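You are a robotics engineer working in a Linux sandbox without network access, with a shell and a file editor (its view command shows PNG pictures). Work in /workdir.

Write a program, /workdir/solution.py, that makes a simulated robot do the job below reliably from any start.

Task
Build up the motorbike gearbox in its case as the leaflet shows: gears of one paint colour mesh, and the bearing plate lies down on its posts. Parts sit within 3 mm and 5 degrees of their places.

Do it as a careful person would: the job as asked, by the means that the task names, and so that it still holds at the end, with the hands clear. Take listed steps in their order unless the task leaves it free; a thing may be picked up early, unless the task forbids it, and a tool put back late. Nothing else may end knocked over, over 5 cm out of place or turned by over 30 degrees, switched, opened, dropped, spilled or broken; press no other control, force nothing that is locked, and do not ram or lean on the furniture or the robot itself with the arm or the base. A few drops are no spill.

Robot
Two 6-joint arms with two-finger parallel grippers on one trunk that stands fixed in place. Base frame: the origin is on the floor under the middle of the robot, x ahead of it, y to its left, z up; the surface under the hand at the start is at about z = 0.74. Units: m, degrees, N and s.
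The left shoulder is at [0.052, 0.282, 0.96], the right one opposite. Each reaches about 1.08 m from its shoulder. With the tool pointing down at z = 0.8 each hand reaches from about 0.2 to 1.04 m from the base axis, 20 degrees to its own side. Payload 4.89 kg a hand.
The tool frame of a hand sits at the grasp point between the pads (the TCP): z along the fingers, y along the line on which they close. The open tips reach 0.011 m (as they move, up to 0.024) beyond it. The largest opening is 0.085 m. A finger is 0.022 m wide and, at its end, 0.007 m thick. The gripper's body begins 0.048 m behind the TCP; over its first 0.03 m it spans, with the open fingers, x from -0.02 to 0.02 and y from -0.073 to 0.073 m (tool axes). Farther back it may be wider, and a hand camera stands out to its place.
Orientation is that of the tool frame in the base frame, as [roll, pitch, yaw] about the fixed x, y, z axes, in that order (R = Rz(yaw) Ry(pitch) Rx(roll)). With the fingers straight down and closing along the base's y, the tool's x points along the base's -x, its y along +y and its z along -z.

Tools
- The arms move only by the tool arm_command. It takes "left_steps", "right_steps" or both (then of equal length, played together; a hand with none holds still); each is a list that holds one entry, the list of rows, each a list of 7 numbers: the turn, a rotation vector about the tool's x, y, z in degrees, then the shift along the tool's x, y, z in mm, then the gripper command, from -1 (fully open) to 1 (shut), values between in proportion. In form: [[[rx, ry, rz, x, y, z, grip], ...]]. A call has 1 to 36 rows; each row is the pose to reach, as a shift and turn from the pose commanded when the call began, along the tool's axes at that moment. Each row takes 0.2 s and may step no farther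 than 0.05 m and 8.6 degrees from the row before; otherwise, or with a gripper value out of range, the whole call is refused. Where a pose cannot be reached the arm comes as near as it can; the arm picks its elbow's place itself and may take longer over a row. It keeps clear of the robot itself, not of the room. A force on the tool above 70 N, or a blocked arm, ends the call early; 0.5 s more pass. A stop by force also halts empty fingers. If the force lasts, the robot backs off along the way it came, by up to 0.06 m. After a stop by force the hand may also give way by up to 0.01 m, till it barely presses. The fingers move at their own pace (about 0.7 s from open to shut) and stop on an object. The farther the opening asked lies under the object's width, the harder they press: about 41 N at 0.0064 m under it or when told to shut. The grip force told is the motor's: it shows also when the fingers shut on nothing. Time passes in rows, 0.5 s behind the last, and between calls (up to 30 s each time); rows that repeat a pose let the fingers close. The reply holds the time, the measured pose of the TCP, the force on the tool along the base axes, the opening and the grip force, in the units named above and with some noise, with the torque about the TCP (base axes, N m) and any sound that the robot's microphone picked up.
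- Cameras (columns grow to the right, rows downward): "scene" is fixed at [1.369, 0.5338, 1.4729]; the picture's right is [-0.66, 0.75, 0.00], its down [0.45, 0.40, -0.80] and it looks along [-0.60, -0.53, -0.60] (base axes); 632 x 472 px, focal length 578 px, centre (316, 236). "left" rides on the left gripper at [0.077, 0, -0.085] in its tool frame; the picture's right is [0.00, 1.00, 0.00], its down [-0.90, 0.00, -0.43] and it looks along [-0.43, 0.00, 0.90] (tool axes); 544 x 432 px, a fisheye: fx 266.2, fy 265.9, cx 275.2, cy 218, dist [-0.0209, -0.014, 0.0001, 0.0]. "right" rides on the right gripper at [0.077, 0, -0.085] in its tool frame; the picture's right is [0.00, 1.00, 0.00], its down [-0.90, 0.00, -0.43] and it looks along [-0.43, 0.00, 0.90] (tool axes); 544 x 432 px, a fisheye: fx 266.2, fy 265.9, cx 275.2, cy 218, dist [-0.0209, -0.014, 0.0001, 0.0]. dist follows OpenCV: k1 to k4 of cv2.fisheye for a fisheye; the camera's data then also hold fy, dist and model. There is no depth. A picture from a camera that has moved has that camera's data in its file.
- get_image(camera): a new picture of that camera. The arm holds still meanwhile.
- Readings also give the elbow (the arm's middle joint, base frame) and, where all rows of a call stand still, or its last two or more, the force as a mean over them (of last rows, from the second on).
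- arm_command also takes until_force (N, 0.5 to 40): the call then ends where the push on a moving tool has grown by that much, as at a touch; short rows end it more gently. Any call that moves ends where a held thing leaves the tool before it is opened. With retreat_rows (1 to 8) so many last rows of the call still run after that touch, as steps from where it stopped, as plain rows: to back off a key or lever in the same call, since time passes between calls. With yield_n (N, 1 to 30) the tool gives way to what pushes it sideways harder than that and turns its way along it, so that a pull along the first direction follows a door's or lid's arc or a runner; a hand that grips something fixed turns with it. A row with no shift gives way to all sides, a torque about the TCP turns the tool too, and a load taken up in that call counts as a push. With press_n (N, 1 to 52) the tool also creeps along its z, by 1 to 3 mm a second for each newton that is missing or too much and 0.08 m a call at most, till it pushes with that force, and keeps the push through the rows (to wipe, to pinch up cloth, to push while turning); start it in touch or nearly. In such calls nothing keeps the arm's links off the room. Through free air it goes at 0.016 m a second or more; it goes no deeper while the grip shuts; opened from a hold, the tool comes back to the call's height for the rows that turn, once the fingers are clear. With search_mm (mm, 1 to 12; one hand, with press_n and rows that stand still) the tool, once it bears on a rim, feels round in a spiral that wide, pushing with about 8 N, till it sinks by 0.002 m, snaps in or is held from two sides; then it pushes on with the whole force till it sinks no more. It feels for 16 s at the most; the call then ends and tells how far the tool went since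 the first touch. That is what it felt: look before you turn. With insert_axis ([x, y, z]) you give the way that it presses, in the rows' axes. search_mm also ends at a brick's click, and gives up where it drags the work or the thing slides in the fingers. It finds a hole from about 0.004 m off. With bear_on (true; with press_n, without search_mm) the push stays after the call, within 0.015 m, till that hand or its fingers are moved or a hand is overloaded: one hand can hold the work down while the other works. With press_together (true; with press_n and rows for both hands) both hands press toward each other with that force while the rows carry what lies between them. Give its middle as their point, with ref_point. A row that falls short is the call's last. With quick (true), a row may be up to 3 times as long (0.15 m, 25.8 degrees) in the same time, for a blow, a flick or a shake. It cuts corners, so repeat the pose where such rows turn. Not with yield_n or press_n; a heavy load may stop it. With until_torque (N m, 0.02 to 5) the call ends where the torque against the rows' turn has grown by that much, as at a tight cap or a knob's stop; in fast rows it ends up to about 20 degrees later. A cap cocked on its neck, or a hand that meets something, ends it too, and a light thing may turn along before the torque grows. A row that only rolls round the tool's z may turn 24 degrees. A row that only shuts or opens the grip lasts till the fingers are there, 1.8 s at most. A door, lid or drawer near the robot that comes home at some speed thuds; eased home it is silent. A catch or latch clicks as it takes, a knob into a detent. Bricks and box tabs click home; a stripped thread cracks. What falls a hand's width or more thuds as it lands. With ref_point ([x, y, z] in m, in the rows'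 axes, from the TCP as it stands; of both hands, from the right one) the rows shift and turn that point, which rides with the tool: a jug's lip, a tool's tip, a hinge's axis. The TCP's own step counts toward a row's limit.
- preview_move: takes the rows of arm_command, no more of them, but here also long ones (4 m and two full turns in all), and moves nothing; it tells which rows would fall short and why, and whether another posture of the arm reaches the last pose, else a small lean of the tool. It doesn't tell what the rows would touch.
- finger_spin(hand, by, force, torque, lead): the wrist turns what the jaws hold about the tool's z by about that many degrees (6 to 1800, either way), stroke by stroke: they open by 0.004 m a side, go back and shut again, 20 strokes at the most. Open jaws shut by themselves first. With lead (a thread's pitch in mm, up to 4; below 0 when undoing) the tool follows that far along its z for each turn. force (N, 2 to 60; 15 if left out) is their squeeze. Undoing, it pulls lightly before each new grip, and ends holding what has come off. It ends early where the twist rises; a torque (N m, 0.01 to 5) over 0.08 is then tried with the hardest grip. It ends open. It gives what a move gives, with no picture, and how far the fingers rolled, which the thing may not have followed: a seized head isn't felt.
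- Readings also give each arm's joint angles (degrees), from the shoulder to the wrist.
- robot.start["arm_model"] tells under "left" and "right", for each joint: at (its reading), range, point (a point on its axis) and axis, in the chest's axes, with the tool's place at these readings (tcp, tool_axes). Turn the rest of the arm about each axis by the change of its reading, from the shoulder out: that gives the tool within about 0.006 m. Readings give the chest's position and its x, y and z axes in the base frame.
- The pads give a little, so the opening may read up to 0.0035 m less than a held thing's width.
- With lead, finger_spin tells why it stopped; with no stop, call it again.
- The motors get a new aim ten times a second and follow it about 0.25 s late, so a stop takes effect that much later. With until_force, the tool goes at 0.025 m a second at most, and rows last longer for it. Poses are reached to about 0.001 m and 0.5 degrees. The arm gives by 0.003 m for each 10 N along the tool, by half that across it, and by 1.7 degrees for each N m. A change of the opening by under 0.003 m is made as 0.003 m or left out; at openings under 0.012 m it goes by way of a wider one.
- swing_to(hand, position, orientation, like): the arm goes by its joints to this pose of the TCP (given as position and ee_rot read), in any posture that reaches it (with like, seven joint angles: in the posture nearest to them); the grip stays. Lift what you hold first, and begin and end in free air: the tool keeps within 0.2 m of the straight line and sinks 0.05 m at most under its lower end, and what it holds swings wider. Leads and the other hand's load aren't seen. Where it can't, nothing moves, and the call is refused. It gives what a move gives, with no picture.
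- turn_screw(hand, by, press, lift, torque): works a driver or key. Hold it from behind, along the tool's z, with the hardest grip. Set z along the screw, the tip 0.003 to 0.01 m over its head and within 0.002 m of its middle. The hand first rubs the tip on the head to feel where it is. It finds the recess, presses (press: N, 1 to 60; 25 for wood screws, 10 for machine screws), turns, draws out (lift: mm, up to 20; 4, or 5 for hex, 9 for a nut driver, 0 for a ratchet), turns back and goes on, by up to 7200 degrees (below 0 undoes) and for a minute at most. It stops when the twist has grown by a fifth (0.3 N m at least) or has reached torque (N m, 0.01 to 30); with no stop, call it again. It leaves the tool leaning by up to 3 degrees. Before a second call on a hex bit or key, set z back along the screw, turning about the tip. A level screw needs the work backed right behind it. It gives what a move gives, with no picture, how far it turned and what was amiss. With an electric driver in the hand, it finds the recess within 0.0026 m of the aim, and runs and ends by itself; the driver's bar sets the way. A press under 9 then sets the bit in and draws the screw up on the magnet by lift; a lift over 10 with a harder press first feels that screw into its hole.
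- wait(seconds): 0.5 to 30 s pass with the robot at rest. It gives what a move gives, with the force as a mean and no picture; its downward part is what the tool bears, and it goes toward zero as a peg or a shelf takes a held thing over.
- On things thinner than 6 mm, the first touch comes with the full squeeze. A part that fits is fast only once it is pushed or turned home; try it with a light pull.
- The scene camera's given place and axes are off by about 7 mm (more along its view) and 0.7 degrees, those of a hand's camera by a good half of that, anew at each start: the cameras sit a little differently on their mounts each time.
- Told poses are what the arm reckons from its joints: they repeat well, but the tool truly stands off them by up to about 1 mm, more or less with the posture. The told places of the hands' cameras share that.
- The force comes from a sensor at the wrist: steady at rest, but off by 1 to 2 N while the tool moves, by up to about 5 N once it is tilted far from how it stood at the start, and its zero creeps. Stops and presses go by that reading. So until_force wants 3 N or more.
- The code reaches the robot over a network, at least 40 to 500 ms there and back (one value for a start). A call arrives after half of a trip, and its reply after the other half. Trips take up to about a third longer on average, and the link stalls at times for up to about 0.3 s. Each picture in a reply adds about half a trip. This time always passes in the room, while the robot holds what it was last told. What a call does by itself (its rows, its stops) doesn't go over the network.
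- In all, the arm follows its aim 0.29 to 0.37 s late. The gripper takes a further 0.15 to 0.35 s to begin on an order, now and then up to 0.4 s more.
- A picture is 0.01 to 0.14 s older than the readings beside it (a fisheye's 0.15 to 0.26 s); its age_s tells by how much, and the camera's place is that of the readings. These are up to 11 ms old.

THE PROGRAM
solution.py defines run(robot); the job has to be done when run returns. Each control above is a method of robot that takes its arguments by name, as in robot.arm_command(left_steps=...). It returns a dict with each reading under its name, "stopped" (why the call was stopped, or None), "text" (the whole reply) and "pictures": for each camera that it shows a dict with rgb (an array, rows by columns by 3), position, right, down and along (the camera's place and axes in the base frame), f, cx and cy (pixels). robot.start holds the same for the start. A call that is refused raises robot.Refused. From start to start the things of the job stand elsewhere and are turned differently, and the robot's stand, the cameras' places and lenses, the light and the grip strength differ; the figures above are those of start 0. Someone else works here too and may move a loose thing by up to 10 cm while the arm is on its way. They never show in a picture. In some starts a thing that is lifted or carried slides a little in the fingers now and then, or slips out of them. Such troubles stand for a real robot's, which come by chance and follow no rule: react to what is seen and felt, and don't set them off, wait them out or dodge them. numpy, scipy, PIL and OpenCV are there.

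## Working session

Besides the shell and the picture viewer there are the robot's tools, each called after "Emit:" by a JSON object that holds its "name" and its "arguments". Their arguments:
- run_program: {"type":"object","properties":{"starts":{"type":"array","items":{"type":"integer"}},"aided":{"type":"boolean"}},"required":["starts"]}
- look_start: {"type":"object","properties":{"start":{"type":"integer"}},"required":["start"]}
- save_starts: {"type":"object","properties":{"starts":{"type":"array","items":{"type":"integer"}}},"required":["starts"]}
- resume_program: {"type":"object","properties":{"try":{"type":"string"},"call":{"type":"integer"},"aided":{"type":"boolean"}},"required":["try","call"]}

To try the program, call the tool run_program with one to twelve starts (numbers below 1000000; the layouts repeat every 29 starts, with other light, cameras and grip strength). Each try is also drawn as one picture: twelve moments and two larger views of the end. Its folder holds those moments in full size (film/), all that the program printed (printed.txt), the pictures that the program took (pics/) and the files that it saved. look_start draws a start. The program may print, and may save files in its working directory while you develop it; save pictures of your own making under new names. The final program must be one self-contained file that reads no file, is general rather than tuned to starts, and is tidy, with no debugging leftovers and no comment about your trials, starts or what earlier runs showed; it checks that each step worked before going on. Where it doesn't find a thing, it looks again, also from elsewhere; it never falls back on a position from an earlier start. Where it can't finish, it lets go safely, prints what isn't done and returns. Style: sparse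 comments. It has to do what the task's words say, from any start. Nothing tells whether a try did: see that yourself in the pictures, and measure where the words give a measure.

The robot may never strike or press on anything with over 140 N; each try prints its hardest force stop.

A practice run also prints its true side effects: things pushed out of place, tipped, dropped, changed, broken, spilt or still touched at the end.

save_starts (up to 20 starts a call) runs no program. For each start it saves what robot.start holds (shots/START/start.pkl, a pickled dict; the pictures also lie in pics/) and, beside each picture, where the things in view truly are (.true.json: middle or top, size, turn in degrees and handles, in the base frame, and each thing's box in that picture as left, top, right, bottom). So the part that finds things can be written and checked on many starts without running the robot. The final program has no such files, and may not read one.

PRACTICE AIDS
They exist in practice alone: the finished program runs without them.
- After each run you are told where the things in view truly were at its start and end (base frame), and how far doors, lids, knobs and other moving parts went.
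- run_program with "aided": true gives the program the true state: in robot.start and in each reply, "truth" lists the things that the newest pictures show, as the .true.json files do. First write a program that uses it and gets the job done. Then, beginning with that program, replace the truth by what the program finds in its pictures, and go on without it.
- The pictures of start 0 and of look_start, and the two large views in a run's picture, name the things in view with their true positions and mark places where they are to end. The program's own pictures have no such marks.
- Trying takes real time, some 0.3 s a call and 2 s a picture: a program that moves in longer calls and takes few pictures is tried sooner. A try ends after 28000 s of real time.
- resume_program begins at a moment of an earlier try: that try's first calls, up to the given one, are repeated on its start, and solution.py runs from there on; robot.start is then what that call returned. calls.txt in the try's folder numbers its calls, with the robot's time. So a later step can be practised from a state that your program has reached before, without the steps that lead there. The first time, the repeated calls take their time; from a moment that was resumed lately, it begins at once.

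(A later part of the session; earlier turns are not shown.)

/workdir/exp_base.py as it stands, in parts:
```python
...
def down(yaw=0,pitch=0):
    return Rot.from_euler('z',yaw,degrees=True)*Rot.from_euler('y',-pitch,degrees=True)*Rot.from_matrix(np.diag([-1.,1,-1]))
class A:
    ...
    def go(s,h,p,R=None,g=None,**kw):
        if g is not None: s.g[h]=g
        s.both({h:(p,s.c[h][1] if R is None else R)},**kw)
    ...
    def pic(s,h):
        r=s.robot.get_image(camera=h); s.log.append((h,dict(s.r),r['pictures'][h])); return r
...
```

View /workdir/v/a.png

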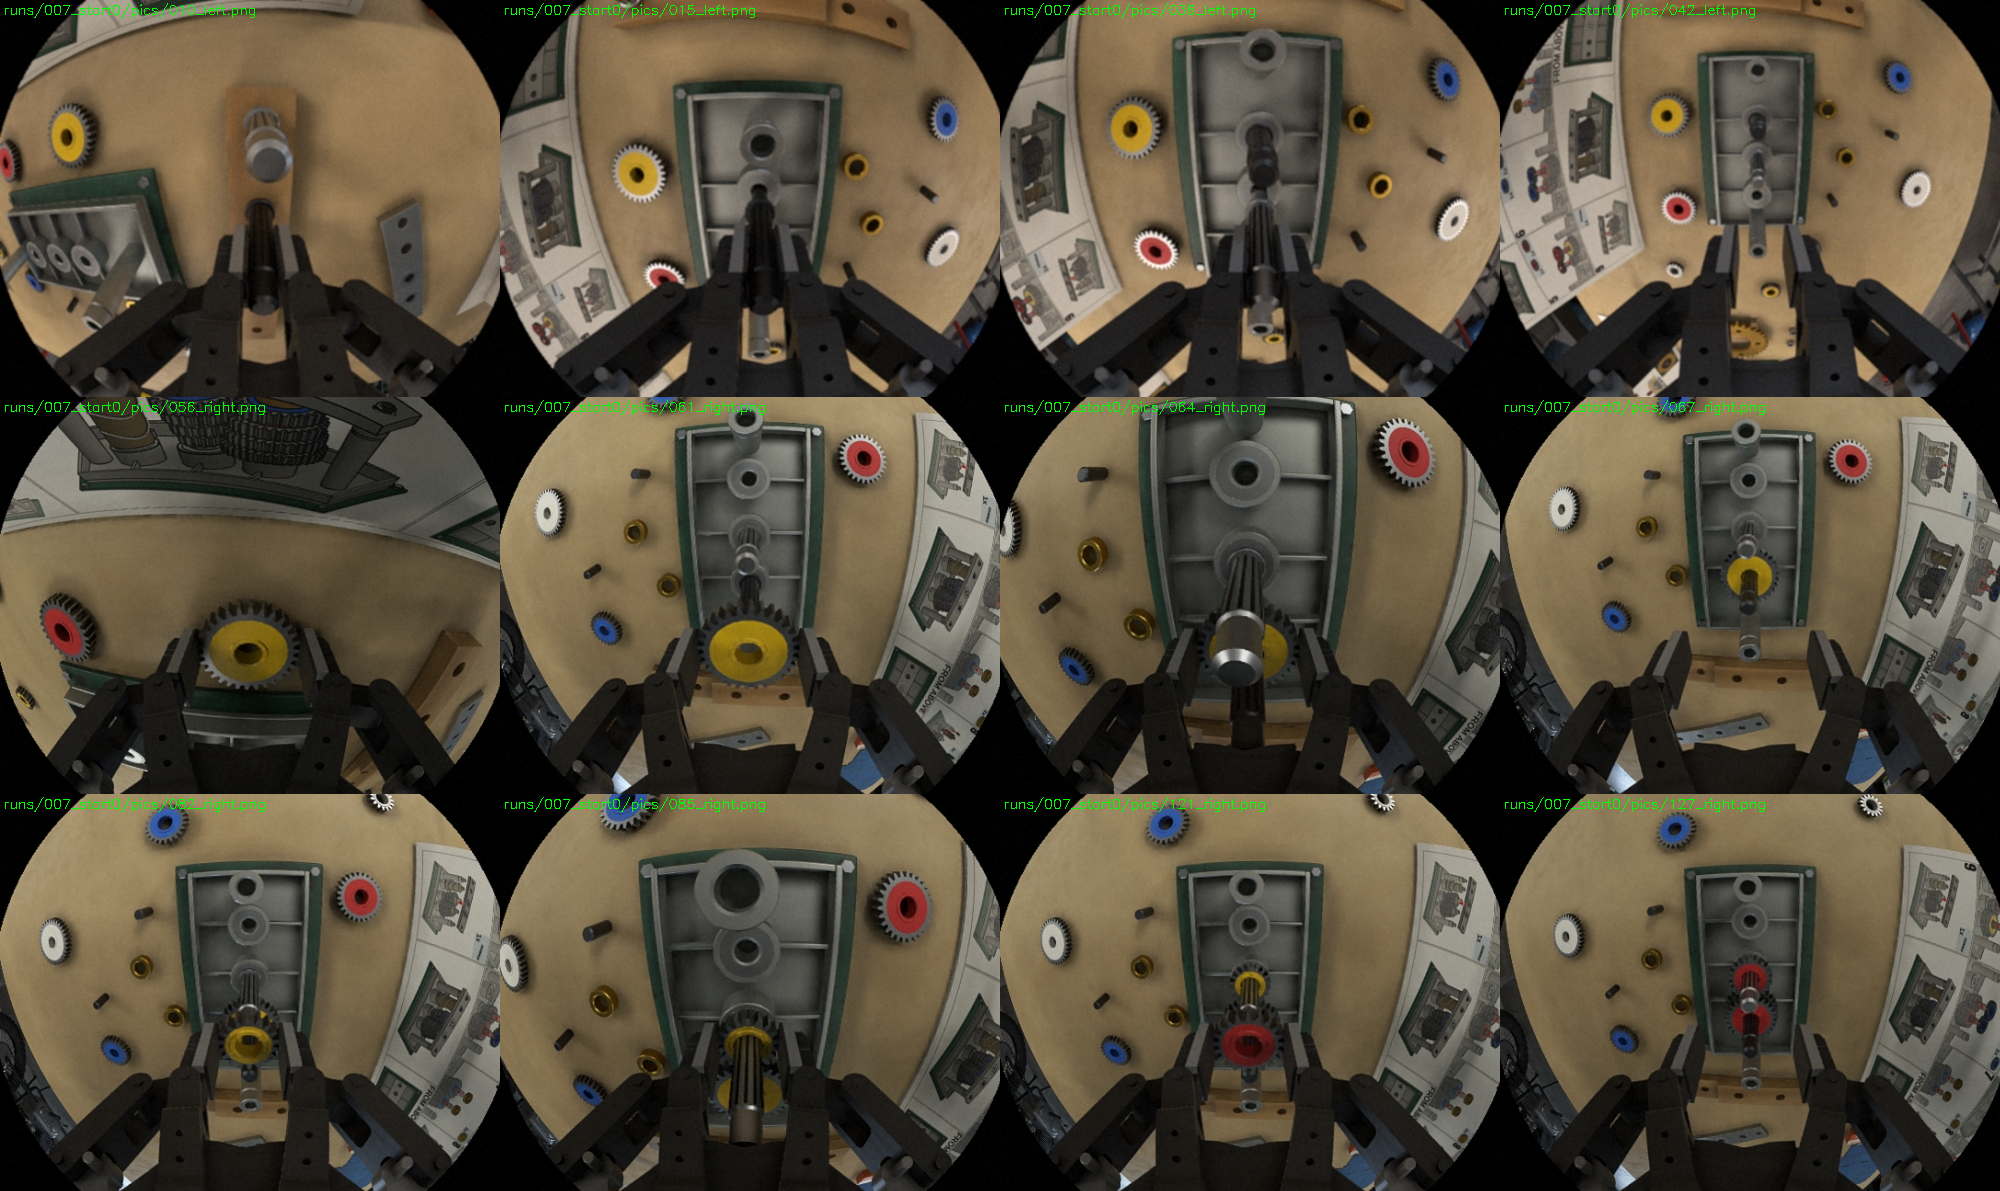

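```bash
cd /workdir; tail -5 runs/007_start0/calls.txt; cat exp_base.py - > solution.py <<'E'
def run(robot):
    a=A(robot); a.quiet=True; h='right'; a.g[h]=1
    def tr():
        r=a.pic(h); return [(t['centre'],t['yaw'],t['tilt']) for t in r['truth'] if 'third' in t['name']]
    def st(m): print(m,np.array(a.r[h+'_position'])*1e3,a.r[h+'_contact_force'],a.r[h+'_torque'],tr())
    p=a.c[h][0].copy()
    for d in (0,2,4,8,12,8,4,0):
        a.go(h,p+[0,0,.001],down(85.8+d)); st('rot %d'%d)
    for d in (-2,-4,-6,-8,-10,-12,-14,-16):
        a.go(h,p+[0,0,.016]); a.go(h,p+[0,0,.016],down(85.8+d))
        a.go(h,p+[0,0,-.003],step=3,until_force=6,hold=0); st('try %d'%d)
E
```

```text
96 191.4 s arm_command
97 192.0 s get_image
98 194.0 s arm_command
99 196.2 s arm_command
100 196.6 s get_image
```

Emit:
{"name": "resume_program", "arguments": {"try": "007_start0", "call": 96, "aided": true}}

```text
start 0: the program ran to its end; ended at 264 s after 48 calls; force stops 0; side effects: gb third input is still touched; picture: runs/008_start0/film.png
truly, at the start (base frame, m): input shaft middle [0.61, 0.133, 0.795], turned 82.0 degrees; output shaft middle [0.664, 0.125, 0.795], turned 82.0 degrees; selector drum middle [0.921, 0.174, 0.789], turned -124.0 degrees; first input gear middle [0.545, -0.251, 0.746], turned -178.0 degrees; first output gear middle [0.925, -0.139, 0.746], turned 167.0 degrees; second input gear middle [0.697, -0.306, 0.746], turned 141.0 degrees; second output gear middle [0.588, -0.018, 0.746], turned -135.0 degrees; third input gear middle [0.476, -0.354, 0.746], turned -78.0 degrees; third output gear middle [0.58, -0.141, 0.746], turned 57.0 degrees; fourth input gear middle [0.879, 0.021, 0.746], turned 153.0 degrees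; fourth output gear middle [0.754, -0.227, 0.746], turned 151.0 degrees; thrust collar middle [0.777, -0.027, 0.745], turned -24.0 degrees; case dowel middle [0.865, -0.056, 0.753], turned 180.0 degrees; thrust collar middle [0.802, -0.088, 0.745], turned -178.0 degrees; case dowel middle [0.784, -0.143, 0.753], turned -119.0 degrees; bearing plate middle [0.782, 0.272, 0.745], turned 20.0 degrees
truly, at the end (base frame, m): input shaft middle [0.69, -0.074, 0.801], turned -4.0 degrees; output shaft middle [0.693, -0.034, 0.801], turned -5.0 degrees; selector drum middle [0.921, 0.174, 0.789], turned -124.0 degrees; first input gear middle [0.545, -0.251, 0.746], turned -178.0 degrees; first output gear middle [0.925, -0.139, 0.746], turned 167.0 degrees; second input gear middle [0.69, -0.075, 0.783], turned -134.0 degrees; second output gear middle [0.693, -0.034, 0.783], turned -50.0 degrees; third input gear middle [0.69, -0.074, 0.795], turned -8.0 degrees; third output gear middle [0.693, -0.033, 0.795], turned 156.0 degrees; fourth input gear middle [0.879, 0.021, 0.746], turned 153.0 degrees; fourth output gear middle [0.754, -0.227, 0.746], turned 151.0 degrees; thrust collar middle [0.777, -0.027, 0.745], turned -24.0 degrees; case dowel middle [0.865, -0.056, 0.753], turned 180.0 degrees; thrust collar middle [0.802, -0.088, 0.745], turned -178.0 degrees; case dowel middle [0.784, -0.143, 0.753], turned -119.0 degrees; bearing plate middle [0.782, 0.272, 0.745], turned 20.0 degrees
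0, 0)]
rot 0 [689.4 -75.7 816.8] [-0.8, -0.2, 0.7] [0.0, -0.08, 0.0] [([0.689, -0.074, 0.795], 8.0, 0), ([0.693, -0.033, 0.795], 143.0, 0)]
go r [689.4 -75.7 813.1] [-0.1  0.3  2.8] [-0.1   0.01 -0.2 ] [-0.8, -0.5, 1.6] 0.0389 40.5 stopped in row 7 (right hand): the force on the tool changed by as much as was asked; the 
try -2 [689.3 -75.4 815.9] [-0.8, -0.5, 1.6] [0.07, -0.13, 0.0] [([0.69, -0.074, 0.795], 6.0, 0), ([0.693, -0.033, 0.795], 144.0, 0)]
go r [689.4 -75.7 813.1] [-0.1  0.4  3. ] [-0.1   0.01 -0.  ] [-0.4, -0.7, 1.4] 0.0389 40.3 stopped in row 7 (right hand): the force on the tool changed by as much as was asked; the 
try -4 [689.3 -75.3 816.1] [-0.4, -0.7, 1.4] [0.07, -0.01, 0.0] [([0.69, -0.074, 0.795], 4.0, 0), ([0.693, -0.033, 0.795], 145.0, 0)]
go r [689.4 -75.7 813.1] [0.2 0.3 2.8] [-0.1   0.02 -0.1 ] [-1.0, -0.5, 1.5] 0.0389 41.6 stopped in row 7 (right hand): the force on the tool changed by as much as was asked; the 
try -6 [689.6 -75.4 815.9] [-1.0, -0.5, 1.5] [0.04, -0.09, 0.02] [([0.69, -0.074, 0.795], 2.0, 0), ([0.693, -0.033, 0.795], 147.0, 0)]
go r [689.4 -75.7 813.1] [-0.2  0.   2.8] [-0.1   0.02 -0.1 ] [-1.0, -0.9, 1.6] 0.0389 41.0 stopped in row 7 (right hand): the force on the tool changed by as much as was asked; the 
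try -8 [689.2 -75.7 815.9] [-1.0, -0.9, 1.6] [0.09, -0.1, 0.01] [([0.689, -0.075, 0.795], 0.0, 0), ([0.693, -0.033, 0.795], 148.0, 0)]
go r [689.4 -75.7 813.1] [ 0.  -0.6  2.6] [-0.1   0.02 -0.1 ] [-1.1, -0.2, 1.5] 0.0389 41.0 stopped in row 7 (right hand): the force on the tool changed by as much as was asked; the 
try -10 [689.4 -76.3 815.7] [-1.1, -0.2, 1.5] [-0.01, -0.11, 0.01] [([0.69, -0.075, 0.795], -2.0, 0), ([0.693, -0.033, 0.795], 150.0, 0)]
go r [689.4 -75.7 813.1] [ 0.  -0.5  2.7] [-0.1   0.03 -0.1 ] [-1.2, 0.4, 1.7] 0.0389 40.7 stopped in row 7 (right hand): the force on the tool changed by as much as was asked; the 
try -12 [689.4 -76.2 815.8] [-1.2, 0.4, 1.7] [-0.07, -0.12, 0.0] [([0.69, -0.075, 0.795], -4.0, 0), ([0.693, -0.033, 0.795], 152.0, 0)]
try -14 [689.6 -75.3 816. ] [-1.8, -1.5, 5.7] [-0.08, 0.01, -0.01] [([0.69, -0.074, 0.795], -6.0, 0), ([0.693, -0.033, 0.795], 154.0, 0)]
go r [689.4 -75.7 813.1] [0.4 0.5 2.6] [-0.09  0.03 -0.2 ] [-1.0, 0.5, 1.3] 0.0389 40.7 stopped in row 7 (right hand): the force on the tool changed by as much as was asked; the 
try -16 [689.8 -75.2 815.7] [-1.0, 0.5, 1.3] [-0.08, -0.14, 0.01] [([0.69, -0.074, 0.795], -8.0, 0), ([0.693, -0.033, 0.795], 156.0, 0)]
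```

```bash
cd /workdir && ls && cat src/p1_view.py
```

```text
ba1.py
cam.py
col.py
exp_base.py
feas.py
hand.py
lay.pkl
lay.py
m0.pkl
mont.py
pics
runs
shots
side.py
solution.py
src
start0
t1.py
truth.py
v
"""Builds up the motorbike gearbox in its case, in the order of the leaflet."""
import cv2
import numpy as np
from scipy import ndimage
from scipy.optimize import least_squares
from scipy.spatial.transform import Rotation

MM = 1e-3
UP = np.array([0.0, 0.0, 1.0])
HANDS = ('left', 'right')
TABLE = 0.74


def unit(v):
    return v / np.linalg.norm(v, axis=-1, keepdims=True)


def heading(angle):
    """Level unit vectors at these angles (degrees)."""
    a = np.radians(angle)
    return np.stack([np.cos(a), np.sin(a), np.zeros_like(a)], -1)


def bearing(v):
    return np.degrees(np.arctan2(v[..., 1], v[..., 0]))


def wrap(angle, period=360.0):
    return (angle + period / 2) % period - period / 2


def at_height(p, z):
    return np.array([p[0], p[1], z])


def apart(p, q):
    """Level distance."""
    d = np.asarray(p)[..., :2] - np.asarray(q)[..., :2]
    return np.hypot(d[..., 0], d[..., 1])


def ramp(x, low, high):
    return np.clip((x - low) / (high - low), 0, 1)


def around(n):
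    return heading(np.arange(n) * 360.0 / n)


class View:
    """A picture with its camera, and its colours measured against those of the bench."""

    def __init__(self, picture, tint=None):
        self.picture = picture
        self.fisheye = picture.get('model') == 'fisheye'
        self.focal = np.array([picture['f'], picture.get('fy', picture['f'])])
        self.middle = np.array([picture['cx'], picture['cy']])
        u, _, v = np.linalg.svd(np.array([picture[k] for k in ('right', 'down', 'along')]).T)
        self.told_axes, self.told_place = u @ v, np.array(picture['position'], float)
        self.remount(np.zeros(6))

        rgb = np.asarray(picture['rgb'], np.float32)
        self.grey = rgb.mean(2)
        self.clear = self.free_of_fingers(rgb.shape[:2])
        log = np.log(cv2.GaussianBlur(rgb, (0, 0), 0.7) + 4)
        red, blue, light = log[..., 0] - log[..., 1], log[..., 2] - log[..., 1], log.mean(2)
        lit = (self.clear > 0) & (light > np.percentile(light, 90) - 0.8)
        self.tint, level = self.bench_colour(red[lit], blue[lit], light[lit], tint)
        self.red = red - self.tint[0] + 0.14
        self.blue = blue - self.tint[1] - 0.26
        self.light = light - level
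        off = np.hypot((self.red - 0.135) / 0.075, (self.blue + 0.255) / 0.135)
        self.bench = ramp(off, 1.35, 0.85) * ramp(self.light, -1.25, -0.9)
        self.plain = ramp(np.hypot(self.red / 0.09, (self.blue + 0.01) / 0.13), 1.4, 0.8)

    @staticmethod
    def bench_colour(red, blue, light, tint):
        """The bench is the warmest of the colours that fill much of the picture."""
        if tint is None:
            count, rs, bs = np.histogram2d(red, blue, (60, 60), ((-0.2, 0.4), (-0.8, 0.4)))
            count = ndimage.gaussian_filter(count, 1.5)
            peaks = np.argwhere((count == ndimage.maximum_filter(count, 7)) & (count > 0.15 * count.max()))
            tint = max(((rs[i], bs[j]) for i, j in peaks), key=lambda t: t[0] - t[1])
        level = np.median(light)
        for _ in range(2):
            near = (abs(red - tint[0]) < 0.06) & (abs(blue - tint[1]) < 0.11)
            if near.sum() > 2000:
                tint, level = (np.median(red[near]), np.median(blue[near])), np.median(light[near])
        return (float(tint[0]), float(tint[1])), float(level)

    def free_of_fingers(self, shape):
        mask = np.ones(shape, np.float32)
        if self.fisheye:
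            mask[:] = 0
            cv2.circle(mask, (shape[1] // 2, shape[0] // 2), 262, 1.0, -1)
            half = np.array([(0, 432), (-272, 432), (-272, 330), (-205, 305), (-155, 298), (-118, 244),
                             (-74, 244), (-68, 290), (-76, 345), (-60, 356), (0, 356)])
            for side in (1, -1):
                cv2.fillPoly(mask, [np.int32(half * (side, 1) + (shape[1] // 2, 0))], 0.0)
        return mask

    def remount(self, mount):
        """mount: the camera's shift (mm) and turn (degrees) from where it is told to be."""
        self.place = self.told_place + self.told_axes @ mount[:3] * MM
        self.axes = self.told_axes @ Rotation.from_rotvec(mount[3:], degrees=True).as_matrix()
        return self

    def bend(self, angle):
        k, a = self.picture['dist'], angle * angle
        return 1 + a * (k[0] + a * (k[1] + a * (k[2] + a * k[3])))

    def pixel(self, points):
        q = (np.asarray(points) - self.place) @ self.axes
        if self.fisheye:
            r = np.hypot(q[..., 0], q[..., 1]) + 1e-12
            angle = np.minimum(np.arctan2(r, q[..., 2]), 1.5)
            scale = angle * self.bend(angle) / r
        else:
            scale = 1 / np.maximum(q[..., 2], 1e-3)
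        return q[..., :2] * scale[..., None] * self.focal + self.middle

    def ray(self, pixels):
        q = (np.asarray(pixels, float) - self.middle) / self.focal
        r = np.hypot(q[..., 0], q[..., 1]) + 1e-12
        angle = np.arctan(r)
        if self.fisheye:
            for _ in range(8):
                angle = r / self.bend(angle)
        d = np.concatenate([q * (np.sin(angle) / r)[..., None], np.cos(angle)[..., None]], -1)
        return d @ self.axes.T

    def onto(self, pixels, z):
        d = self.ray(pixels)
        return self.place + d * ((z - self.place[2]) / d[..., 2])[..., None]

    def read(self, points, *layers):
        """The named layers where these points show; zero outside the picture."""
        uv = self.pixel(points).astype(np.float32)
        shape, count = uv.shape[:-1], uv.size // 2
        uv = np.resize(uv, (count // 1000 + 1, 1000, 2))
        values = [cv2.remap(np.asarray(getattr(self, name), np.float32), uv, None, cv2.INTER_LINEAR)
                  .ravel()[:count].reshape(shape) for name in layers]
        return values[0] if len(values) == 1 else values
```

```bash
cd /workdir && cat lay.py && cat feas.py && cat exp_base.py && cat cam.py truth.py mont.py
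```

```text
exec(open('src/p1_view.py').read())
from truth import *
import time
from scipy.optimize import minimize
class Chart:
    def __init__(self, views, low, high, step):
        self.views, self.low, self.step = views, np.array(low[:2]), step
        x, y = np.meshgrid(*(np.arange(low[k], high[k], step) for k in (0, 1)), indexing='ij')
        self.points = np.stack([x, y, np.zeros_like(x)], -1)
    def stack(self, z, *layers):
        return np.array([v.read(self.points + z * UP, 'clear', *layers) for v in self.views]).swapaxes(0, 1)
    def sweep(self, terms, angles):
        reach = int(max(apart(p, (0, 0)).max() for _, p, _ in terms) / self.step) + 2
        best, turn = np.full(self.points.shape[:2], -9, np.float32), np.zeros(self.points.shape[:2])
        for angle in angles:
            score = 0
            for layer, points, weight in terms:
                q = points[:, :1] * heading(angle)[:2] + points[:, 1:2] * heading(angle + 90)[:2]
                kernel = np.zeros((2 * reach + 1,) * 2, np.float32)
                np.add.at(kernel, tuple(np.int32(np.round(q / self.step) + reach).T), weight / len(points))
                score = score + cv2.filter2D(np.float32(layer), -1, kernel, borderType=cv2.BORDER_CONSTANT)
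            turn[score > best] = angle
            best = np.maximum(best, score)
        return best, turn
    def peaks(self, score, least, spacing):
        tops = np.argwhere((score > least) & (score == ndimage.maximum_filter(score, int(spacing / self.step) * 2 + 1)))
        return sorted(map(tuple, tops), key=lambda i: -score[i])
def patch(xs, ys):
    return np.stack(np.meshgrid(xs, ys), -1).reshape(-1, 2)
def boards(views):
    chart = Chart(views, (0.1, -1.1), (1.4, 1.1), 0.005)
    ys = np.arange(-0.2, 0.201, 0.005); terms=[]
    for z in (0.0, 0.08, 0.16, 0.25):
        clear, bench, plain, light = chart.stack(TABLE + z, 'bench', 'plain', 'light')
        free = (clear * bench).max(0)
        white = (clear * plain * ramp(light,-1,-.5)).sum(0) / (clear.sum(0) + 0.2)
        x = -z * np.tan(np.radians(30))
        terms.append((white - 3 * free, patch([x - 0.005] if z else np.arange(-0.17, -0.004, 0.015), ys), 0.25))
        terms.append((free, patch([x + 0.012] if z else [0.01,0.02], ys), 0.1 if z else 0.4))
        terms.append((free, patch([x,x-.01] if z else np.arange(-0.17, 0, 0.01), [-0.22, 0.22]), 0.1 if z else 0.3))
    score, turn = chart.sweep(terms, np.arange(-180, 180, 3))
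    return [(chart.points[i][:2].round(3), turn[i], round(float(score[i]),2)) for i in chart.peaks(score, 0.8, 0.25)]
def case(views):
    chart = Chart(views, (0.3, -0.6), (1.15, 0.6), 0.003)
    def mean(z,f):
        clear,red,blue,light,bench,plain=chart.stack(z,'red','blue','light','bench','plain')
        return (clear*f(red,blue,light,bench,plain)).sum(0)/(clear.sum(0)+.2)
    green=mean(.748,lambda r,b,l,t,p:ramp(r,-.06,-.16)*ramp(b,.12,.02)); grey=mean(.76,lambda r,b,l,t,p:p); free=mean(.742,lambda r,b,l,t,p:t)
    X=np.arange(-.1,.101,.003);Y=np.arange(-.055,.056,.003)
    terms=[(green,np.r_[patch(X,[-.059,-.056,.056,.059]),patch([-.106,.106],Y)],1.),(grey,patch(X[2:-2],Y[4:-4]),.5),(free,np.r_[patch(X,[-.072,.072]),patch([-.118,.118],Y)],.5)]
    score, turn = chart.sweep(terms, np.arange(0, 180, 2))
    return [(chart.points[i][:2].round(3), turn[i], round(float(score[i]),2)) for i in chart.peaks(score, 0.7, 0.1)]
if __name__=='__main__':
  out={}
  for s in range(29):
    d=start(s);t=time.time();V=[View(d['pictures'][h]) for h in('left','right','scene')]
    b=boards(V);c=case(V);out[s]=(b,c)
    f=lambda L:' '.join('(%.3f %.3f %d %.2f)'%(*p,a,q) for p,a,q in L)
    print(s,f(b[:4]),'| case',f(c[:2]),round(time.time()-t,1))
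  pickle.dump(out,open('lay.pkl','wb'))
exec(open('src/p1_view.py').read())
from truth import *
def frame(yaw,lean):
    yaw,lean=np.broadcast_arrays(np.array(yaw,float),np.array(lean,float))
    f=heading(yaw);c,s=np.cos(np.radians(lean))[...,None],np.sin(np.radians(lean))[...,None]
    z=f*s-UP*c;y=heading(yaw+90);return np.stack([np.cross(y,z),y,z],-1)
def arm(hand,P,R):
    s=1 if hand=='left' else -1;B=np.array([.06,.42*s,.96]);z=R[...,2]
    W=P-.242*z;d=W-B;rho=np.hypot(d[...,0],d[...,1]);phi=bearing(d)+s*np.degrees(np.arcsin(.134/rho))
    u,m=heading(phi),heading(phi+90);n=-s*m;a5=unit(np.cross(z,m));W1=W-.1*a5-.134*n
    r=((W1-B)*u).sum(-1);h=(W1-B)[...,2];D=np.hypot(r,h)
    el=np.arctan2(h,r)+np.arccos(np.clip((.425**2+D**2-.392**2)/(2*.425*D),-1,1))
    E=B+.425*(u*np.cos(el)[...,None]+UP*np.sin(el)[...,None])
    S=[(B+(E-B)*t+.138*n,.05) for t in np.linspace(.4,1,10)]+[(E+t*n,.058) for t in (.02,.06,.1,.15)]+[(E+(W1-E)*t+.007*n,.04) for t in np.linspace(0,1,14)]+[(W1+t*n,.042) for t in(0,.045,.09,.134)]+[(W+t*z,.04) for t in(-.03,0,.05,.1,.14)]
    return D,np.stack([p for p,_ in S],-2),np.array([r for _,r in S])
def boarddist(b,P):
    q=P-at_height(b[0],TABLE);x=q@heading(b[1]);y=q@heading(b[1]+90);z=q[...,2]
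    def seg(a,c):
        a,c=np.array(a),np.array(c);d=c-a;t=np.clip(((x-a[0])*d[0]+(z-a[1])*d[1])/(d@d),0,1);return np.hypot(x-a[0]-t*d[0],z-a[1]-t*d[1])
    d=np.minimum(seg((0,0),(-.15,.264)),seg((-.18,0),(-.15,.264)))
    inside=(x<-z*.15/.264)&(x>-.18+z*.03/.264)
    return np.hypot(np.where(inside,0,d),np.maximum(abs(y)-.21,0))
if __name__=='__main__':
  L=pickle.load(open('lay.pkl','rb'))
  for s in range(29):
    b,c=L[s];c=c[0][0];b=min(b,key=lambda x:apart(x[0],c));f=b[1]
    ctr=at_height(c,0)+heading(f+90)*.05;ctr=ctr+heading(f)*((at_height(b[0],0)-ctr)@heading(f))
    Bs=[(ctr,f),(ctr-heading(f+90)*.615+heading(f)*.005,f)]
    o=[]
    items=[(t['name'],np.array(t['centre'])) for t in truth(s)]+[('CASE',at_height(c,.88))]
    for n,p in items:
        if 'shaft' in n: p=at_height(p,.85)
        elif 'drum' in n and p[2]>.78: p=at_height(p,.83)
        elif n!='CASE': p=at_height(p,.745)
        res=[]
        for h in HANDS:
            Y,Le=np.meshgrid(np.arange(-100,101,10.),np.arange(0,66,5.))
            R=frame(Y,Le);P=p-R[...,2]*.018
            D,S,r=arm(h,P,R);cl=np.min([(boarddist(b,S)-r).min(-1) for b in Bs],0);cl=np.where(D<.812,cl,-1)
            ok=cl>.012
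            res.append((int(Le[ok].min()) if ok.any() else 99,cl.max()))
        if n=='CASE': o.append('CASE L%d R%d'%(res[0][0],res[1][0]))
        elif min(res)[0]>0:
            k=min(res);o.append('%s:%s'%(''.join(w[:3] for w in n.split()),k[0] if k[0]<99 else 'X%.0f'%(max(res[0][1],res[1][1])*1e3)))
    print(s,'near' if abs(f)<90 else 'far ',' '.join(o))
import numpy as np, time, pickle
from scipy.spatial.transform import Rotation as Rot
np.set_printoptions(precision=2,suppress=True,linewidth=200)
def pose(r,h): return np.array(r[h+'_position']), Rot.from_euler('xyz',r[h+'_ee_rot'],degrees=True)
def down(yaw=0,pitch=0):
    return Rot.from_euler('z',yaw,degrees=True)*Rot.from_euler('y',-pitch,degrees=True)*Rot.from_matrix(np.diag([-1.,1,-1]))
class A:
    def __init__(s,robot):
        s.robot=robot; s.r=robot.start; s.c={h:pose(s.r,h) for h in('left','right')}; s.log=[]; s.g={'left':-1,'right':-1}; s.quiet=False
    def err(s,h):
        p,R=pose(s.r,h); return (p-s.c[h][0])*1000,(R*s.c[h][1].inv()).as_rotvec(degrees=True)
    def both(s,goals,hold=1,step=45,rstep=8,**kw):
        D={}
        for h,(p,R) in goals.items():
            p0,R0=s.c[h]; D[h]=R0.inv().apply(np.array(p)-p0)*1000,(R0.inv()*R).as_rotvec(degrees=True)
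        n=int(max(max(np.linalg.norm(d)/step,np.linalg.norm(w)/rstep) for d,w in D.values()))+1
        S={h+'_steps':[[list(w*min(k,n)/n)+list(d*min(k,n)/n)+[s.g[h]] for k in range(1,n+1+hold)]] for h,(d,w) in D.items()}
        s.r=s.robot.arm_command(**S,**kw)
        for h,(p,R) in goals.items():
            s.c[h]=(np.array(p,float),R)
            if not s.quiet or s.r['stopped']: print('go',h[0],np.array(p)*1000,*s.err(h),s.r[h+'_contact_force'],s.r[h+'_finger_gap'],s.r[h+'_grip_force'],(s.r['stopped'] or '')[:90])
            if s.r['stopped']: s.c[h]=(pose(s.r,h)[0],R)
    def go(s,h,p,R=None,g=None,**kw):
        if g is not None: s.g[h]=g
        s.both({h:(p,s.c[h][1] if R is None else R)},**kw)
    def grip(s,h,g): s.go(h,s.c[h][0],g=g,hold=0)
    def wait(s,h,t=0.5):
        s.r=s.robot.wait(seconds=t); print('   wait',*s.err(h),s.r[h+'_contact_force'],s.r[h+'_torque'],s.r[h+'_finger_gap'])
    def pic(s,h):
        r=s.robot.get_image(camera=h); s.log.append((h,dict(s.r),r['pictures'][h])); return r
    def save(s): pickle.dump(s.log,open('log.pkl','wb'))
import numpy as np, json, cv2
def load(path):
    d=json.load(open(path.replace('.png','.json')))
    for k in ('position','right','down','along'): d[k]=np.array(d[k])
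    d['rgb']=cv2.imread(path)[:,:,::-1].copy()
    return d
def proj(c,P):
    P=np.asarray(P,float)-c['position']
    x,y,z=P@c['right'],P@c['down'],P@c['along']
    if c.get('model')=='fisheye':
        r=np.hypot(x,y)+1e-12; th=np.arctan2(r,z); k=c['dist']; t2=th*th
        td=th*(1+t2*(k[0]+t2*(k[1]+t2*(k[2]+t2*k[3]))))
        return np.stack([c['cx']+c['f']*td*x/r,c['cy']+c['fy']*td*y/r],-1)
    return np.stack([c['cx']+c['f']*x/z,c['cy']+c['f']*y/z],-1)
def ray(c,uv):
    uv=np.asarray(uv,float)
    a=(uv[...,0]-c['cx'])/c['f']; b=(uv[...,1]-c['cy'])/c.get('fy',c['f'])
    if c.get('model')=='fisheye':
        td=np.hypot(a,b)+1e-12; th=td.copy(); k=c['dist']
        for _ in range(12):
            t2=th*th; th=td/(1+t2*(k[0]+t2*(k[1]+t2*(k[2]+t2*k[3]))))
        s=np.sin(th)/td; d=np.stack([a*s,b*s,np.cos(th)],-1)
    else:
        d=np.stack([a,b,np.ones_like(a)],-1); d/=np.linalg.norm(d,axis=-1,keepdims=True)
    return d@np.array([c['right'],c['down'],c['along']])
def hit(c,uv,z):
    d=ray(c,uv); return c['position']+d*((z-c['position'][2])/d[...,2])[...,None]
def tri(cs,uvs):
    A=np.zeros((3,3));b=np.zeros(3)
    for c,uv in zip(cs,uvs):
        d=ray(c,uv);M=np.eye(3)-np.outer(d,d);A+=M;b+=M@c['position']
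    return np.linalg.solve(A,b)
def ortho(c,x0,x1,y0,y1,z,res):
    X,Y=np.meshgrid(np.arange(x0,x1,res),np.arange(y0,y1,res),indexing='ij')
    uv=proj(c,np.stack([X,Y,np.full_like(X,z)],-1)).astype(np.float32)
    return cv2.remap(c['rgb'],uv[...,0],uv[...,1],cv2.INTER_CUBIC)
import json,glob,pickle,numpy as np
def truth(s):
    T=[]
    for c in ('scene','right','left'):
        try: d=json.load(open(f'/workdir/shots/{s}/pics/000_{c}.true.json'))
        except Exception: continue
        for t in d['things']:
            if not any(u['name']==t['name'] and u['centre']==t['centre'] for u in T): T.append(t)
    return T
def start(s): return pickle.load(open(f'/workdir/shots/{s}/start.pkl','rb'))
import sys,cv2,numpy as np
def mont(files,out,cols=2,scale=1.0,labels=True):
    ims=[cv2.imread(f) if isinstance(f,str) else f for f in files]
    ims=[cv2.resize(i,None,fx=scale,fy=scale,interpolation=cv2.INTER_AREA if scale<1 else cv2.INTER_CUBIC) for i in ims]
    h=max(i.shape[0] for i in ims); w=max(i.shape[1] for i in ims)
    rows=(len(ims)+cols-1)//cols
    M=np.zeros((rows*h,cols*w,3),np.uint8)
    for k,i in enumerate(ims):
        r,c=divmod(k,cols); M[r*h:r*h+i.shape[0],c*w:c*w+i.shape[1]]=i
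        if labels and isinstance(files[k],str): cv2.putText(M,files[k][-34:],(c*w+3,r*h+14),0,0.45,(0,255,0),1)
    cv2.imwrite(out,M)
if __name__=='__main__':
    mont(sys.argv[4:],sys.argv[1],int(sys.argv[2]),float(sys.argv[3]))
```

```bash
cd /workdir && cat ba1.py && ls runs runs/007_start0 runs/007_start0/pics shots/0 shots/0/pics
```

```text
from cam import *
import pickle,sys
from scipy.optimize import least_squares
from scipy.spatial.transform import Rotation as Rot
from scipy import ndimage as ndi
np.set_printoptions(precision=2,suppress=True,linewidth=200)
def corr(c,m):
    R=np.array([c['right'],c['down'],c['along']]).T
    U,_,V=np.linalg.svd(R);R=U@V
    d=dict(c); d['position']=c['position']+R@m[:3]*1e-3; R=R@Rot.from_rotvec(m[3:6],degrees=True).as_matrix()
    d['right'],d['down'],d['along']=R.T
    if len(m)>6: d['f']=c['f']*(1+m[6]*1e-3); d['fy']=c['fy']*(1+m[6]*1e-3)
    return d
def samp(c,P):
    if 'g' not in c: c['g']=c['rgb'].astype(np.float32).mean(2)
    uv=proj(c,P); return ndi.map_coordinates(c['g'],[uv[...,1],uv[...,0]],order=1,mode='nearest')
def hole(c,P,r,search):
    res=0.0004;n=int((search+r+.003)/res);a=np.arange(-n,n+1)*res
    X,Y=np.meshgrid(a,a,indexing='ij'); I=samp(c,P+np.stack([X,Y,0*X],-1)).astype(np.float32)
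    k=int((r+.002)/res);b=np.arange(-k,k+1)*res;rr=np.hypot(*np.meshgrid(b,b))
    T=np.clip((rr-r)/.0006,-1,1).astype(np.float32)
    S=cv2.matchTemplate(I,T,cv2.TM_CCOEFF_NORMED,mask=(rr<r+.002).astype(np.float32)); S[~np.isfinite(S)]=0
    i,j=np.unravel_index(S.argmax(),S.shape); Q=P+[a[i+k],a[j+k],0]; sc=S.max()
    th=np.linspace(0,2*np.pi,48,endpoint=False);D=np.stack([np.cos(th),np.sin(th),0*th],-1)
    for it in range(2):
        t=r+np.arange(-.002,.00201,.0001); pr=samp(c,Q+D[:,None]*t[None,:,None])
        g=ndi.gaussian_filter1d(pr,3,axis=1,order=1,mode='nearest'); g=np.maximum(g-0.5*g.max(1,keepdims=True),0)+1e-9
        e=(g*t).sum(1)/g.sum(1); A=np.c_[D[:,:2],np.ones(48)]; w=np.ones(48)
        for _ in range(5):
            x=np.linalg.lstsq(A*w[:,None],e*w,rcond=None)[0]; rs=e-A@x; w=1/np.sqrt(1+(rs/.00015)**2)
        Q=Q+[x[0],x[1],0]; r=x[2]
    return Q,r,sc,np.median(abs(rs))
def ba(cs,P,rad,npar=6):
    m=np.zeros(npar);P=np.array(P,float)
    for it,search in enumerate((.008,.003,.002)):
        obs=[];R=[[] for _ in P]
        for i,c in enumerate(cs):
            cc=corr(c,m)
            for j,p in enumerate(P):
                uv=proj(cc,p)
                if not(25<uv[0]<520 and 15<uv[1]<300) or np.hypot(uv[0]-272,uv[1]-216)>245: continue
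                Q,r,sc,q=hole(cc,p,rad[j],search)
                if sc>.75 and q<.0002: obs.append((i,j,proj(cc,Q),np.linalg.norm(p-cc['position']))); R[j].append(r)
        def f(x):
            cc=[corr(c,x[:npar]) for c in cs]; PP=x[npar:].reshape(-1,3)*1e-3
            return np.concatenate([(proj(cc[i],PP[j])-uv)*d/.266 for i,j,uv,d in obs]+[x[:npar]*.002])
        s=least_squares(f,np.r_[m,P.ravel()*1e3],loss='soft_l1',f_scale=.2); m=s.x[:npar];P=s.x[npar:].reshape(-1,3)*1e-3
        r=s.fun[:-npar].reshape(-1,2); print(len(obs),'rms mm',np.sqrt((r**2).mean()),'m',m)
    C=np.linalg.inv(s.jac.T@s.jac)*(r**2).mean(); print('sd',np.sqrt(np.diag(C)))
    print(P*1e3,[round(np.median(x)*2e3,2) for x in R])
    for i in range(len(cs)): print(i,[np.round(rr,2).tolist() for o,rr in zip(obs,r) if o[0]==i])
    u=(P[-1]-P[0]);u[2]=0;u/=np.linalg.norm(u);print('along',(P-P[0])@u*1e3,'across',np.cross(P-P[0],u)[:,2]*1e3)
    return m,P
if __name__=='__main__':
    log=pickle.load(open('runs/005_start0/log.pkl','rb'))
    cs=[c for h,r,c in log if h=='right'][1:]
    P=[[0.678,-0.153,0.835],[0.68,-0.12,0.771],[0.683,-0.076,0.772],[0.686,-0.035,0.772],[0.688,0.013,0.836]]
    m,P=ba(cs,P,[.005,.006,.006,.006,.005])
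    ba(cs,P,[.005,.006,.006,.006,.005],7)
    def mount(h,r,c):
        R=Rot.from_euler('xyz',r[h+'_ee_rot'],degrees=True); return R.inv().apply(c['position']-r[h+'_position'])*1e3,R.inv().apply([c['right'],c['along']]).ravel()*1e3
    print(mount(*log[2]),mount(log[2][0],log[2][1],corr(log[2][2],m)))
    cs=[c for h,r,c in log if h=='left'][:8]
    u=np.array([np.cos(np.radians(20)),np.sin(np.radians(20)),0]);P=[np.array([.782,.272,.75])+u*t for t in(-.083,-.051,-.005,.035,.083)]
    m2,P2=ba(cs,P,[.005,.006,.006,.006,.005])
    pickle.dump((m,m2),open('m0.pkl','wb'))
runs:
003_start4
004_start4
005_start0
006_start4
007_start0
008_start0

runs/007_start0:
calls.txt
film
film.png
log.pkl
pics
printed.txt
solution.py

runs/007_start0/pics:
000_left.json
000_left.png
000_right.json
000_right.png
000_scene.json
000_scene.png
006_left.json
006_left.png
010_left.json
010_left.png
015_left.json
015_left.png
018_left.json
018_left.png
021_left.json
021_left.png
027_left.json
027_left.png
031_left.json
031_left.png
036_left.json
036_left.png
039_left.json
039_left.png
042_left.json
042_left.png
052_right.json
052_right.png
056_right.json
056_right.png
061_right.json
061_right.png
064_right.json
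064_right.png
067_right.json
067_right.png
073_right.json
073_right.png
077_right.json
077_right.png
082_right.json
082_right.png
085_right.json
085_right.png
088_right.json
088_right.png
093_right.json
093_right.png
097_right.json
097_right.png
102_right.json
102_right.png
104_right.json
104_right.png
108_right.json
108_right.png
113_right.json
113_right.png
116_right.json
116_right.png
121_right.json
121_right.png
123_right.json
123_right.png
127_right.json
127_right.png

shots/0:
pics
start.pkl

shots/0/pics:
000_left.json
000_left.png
000_left.true.json
000_right.json
000_right.png
000_right.true.json
000_scene.json
000_scene.png
000_scene.true.json
```

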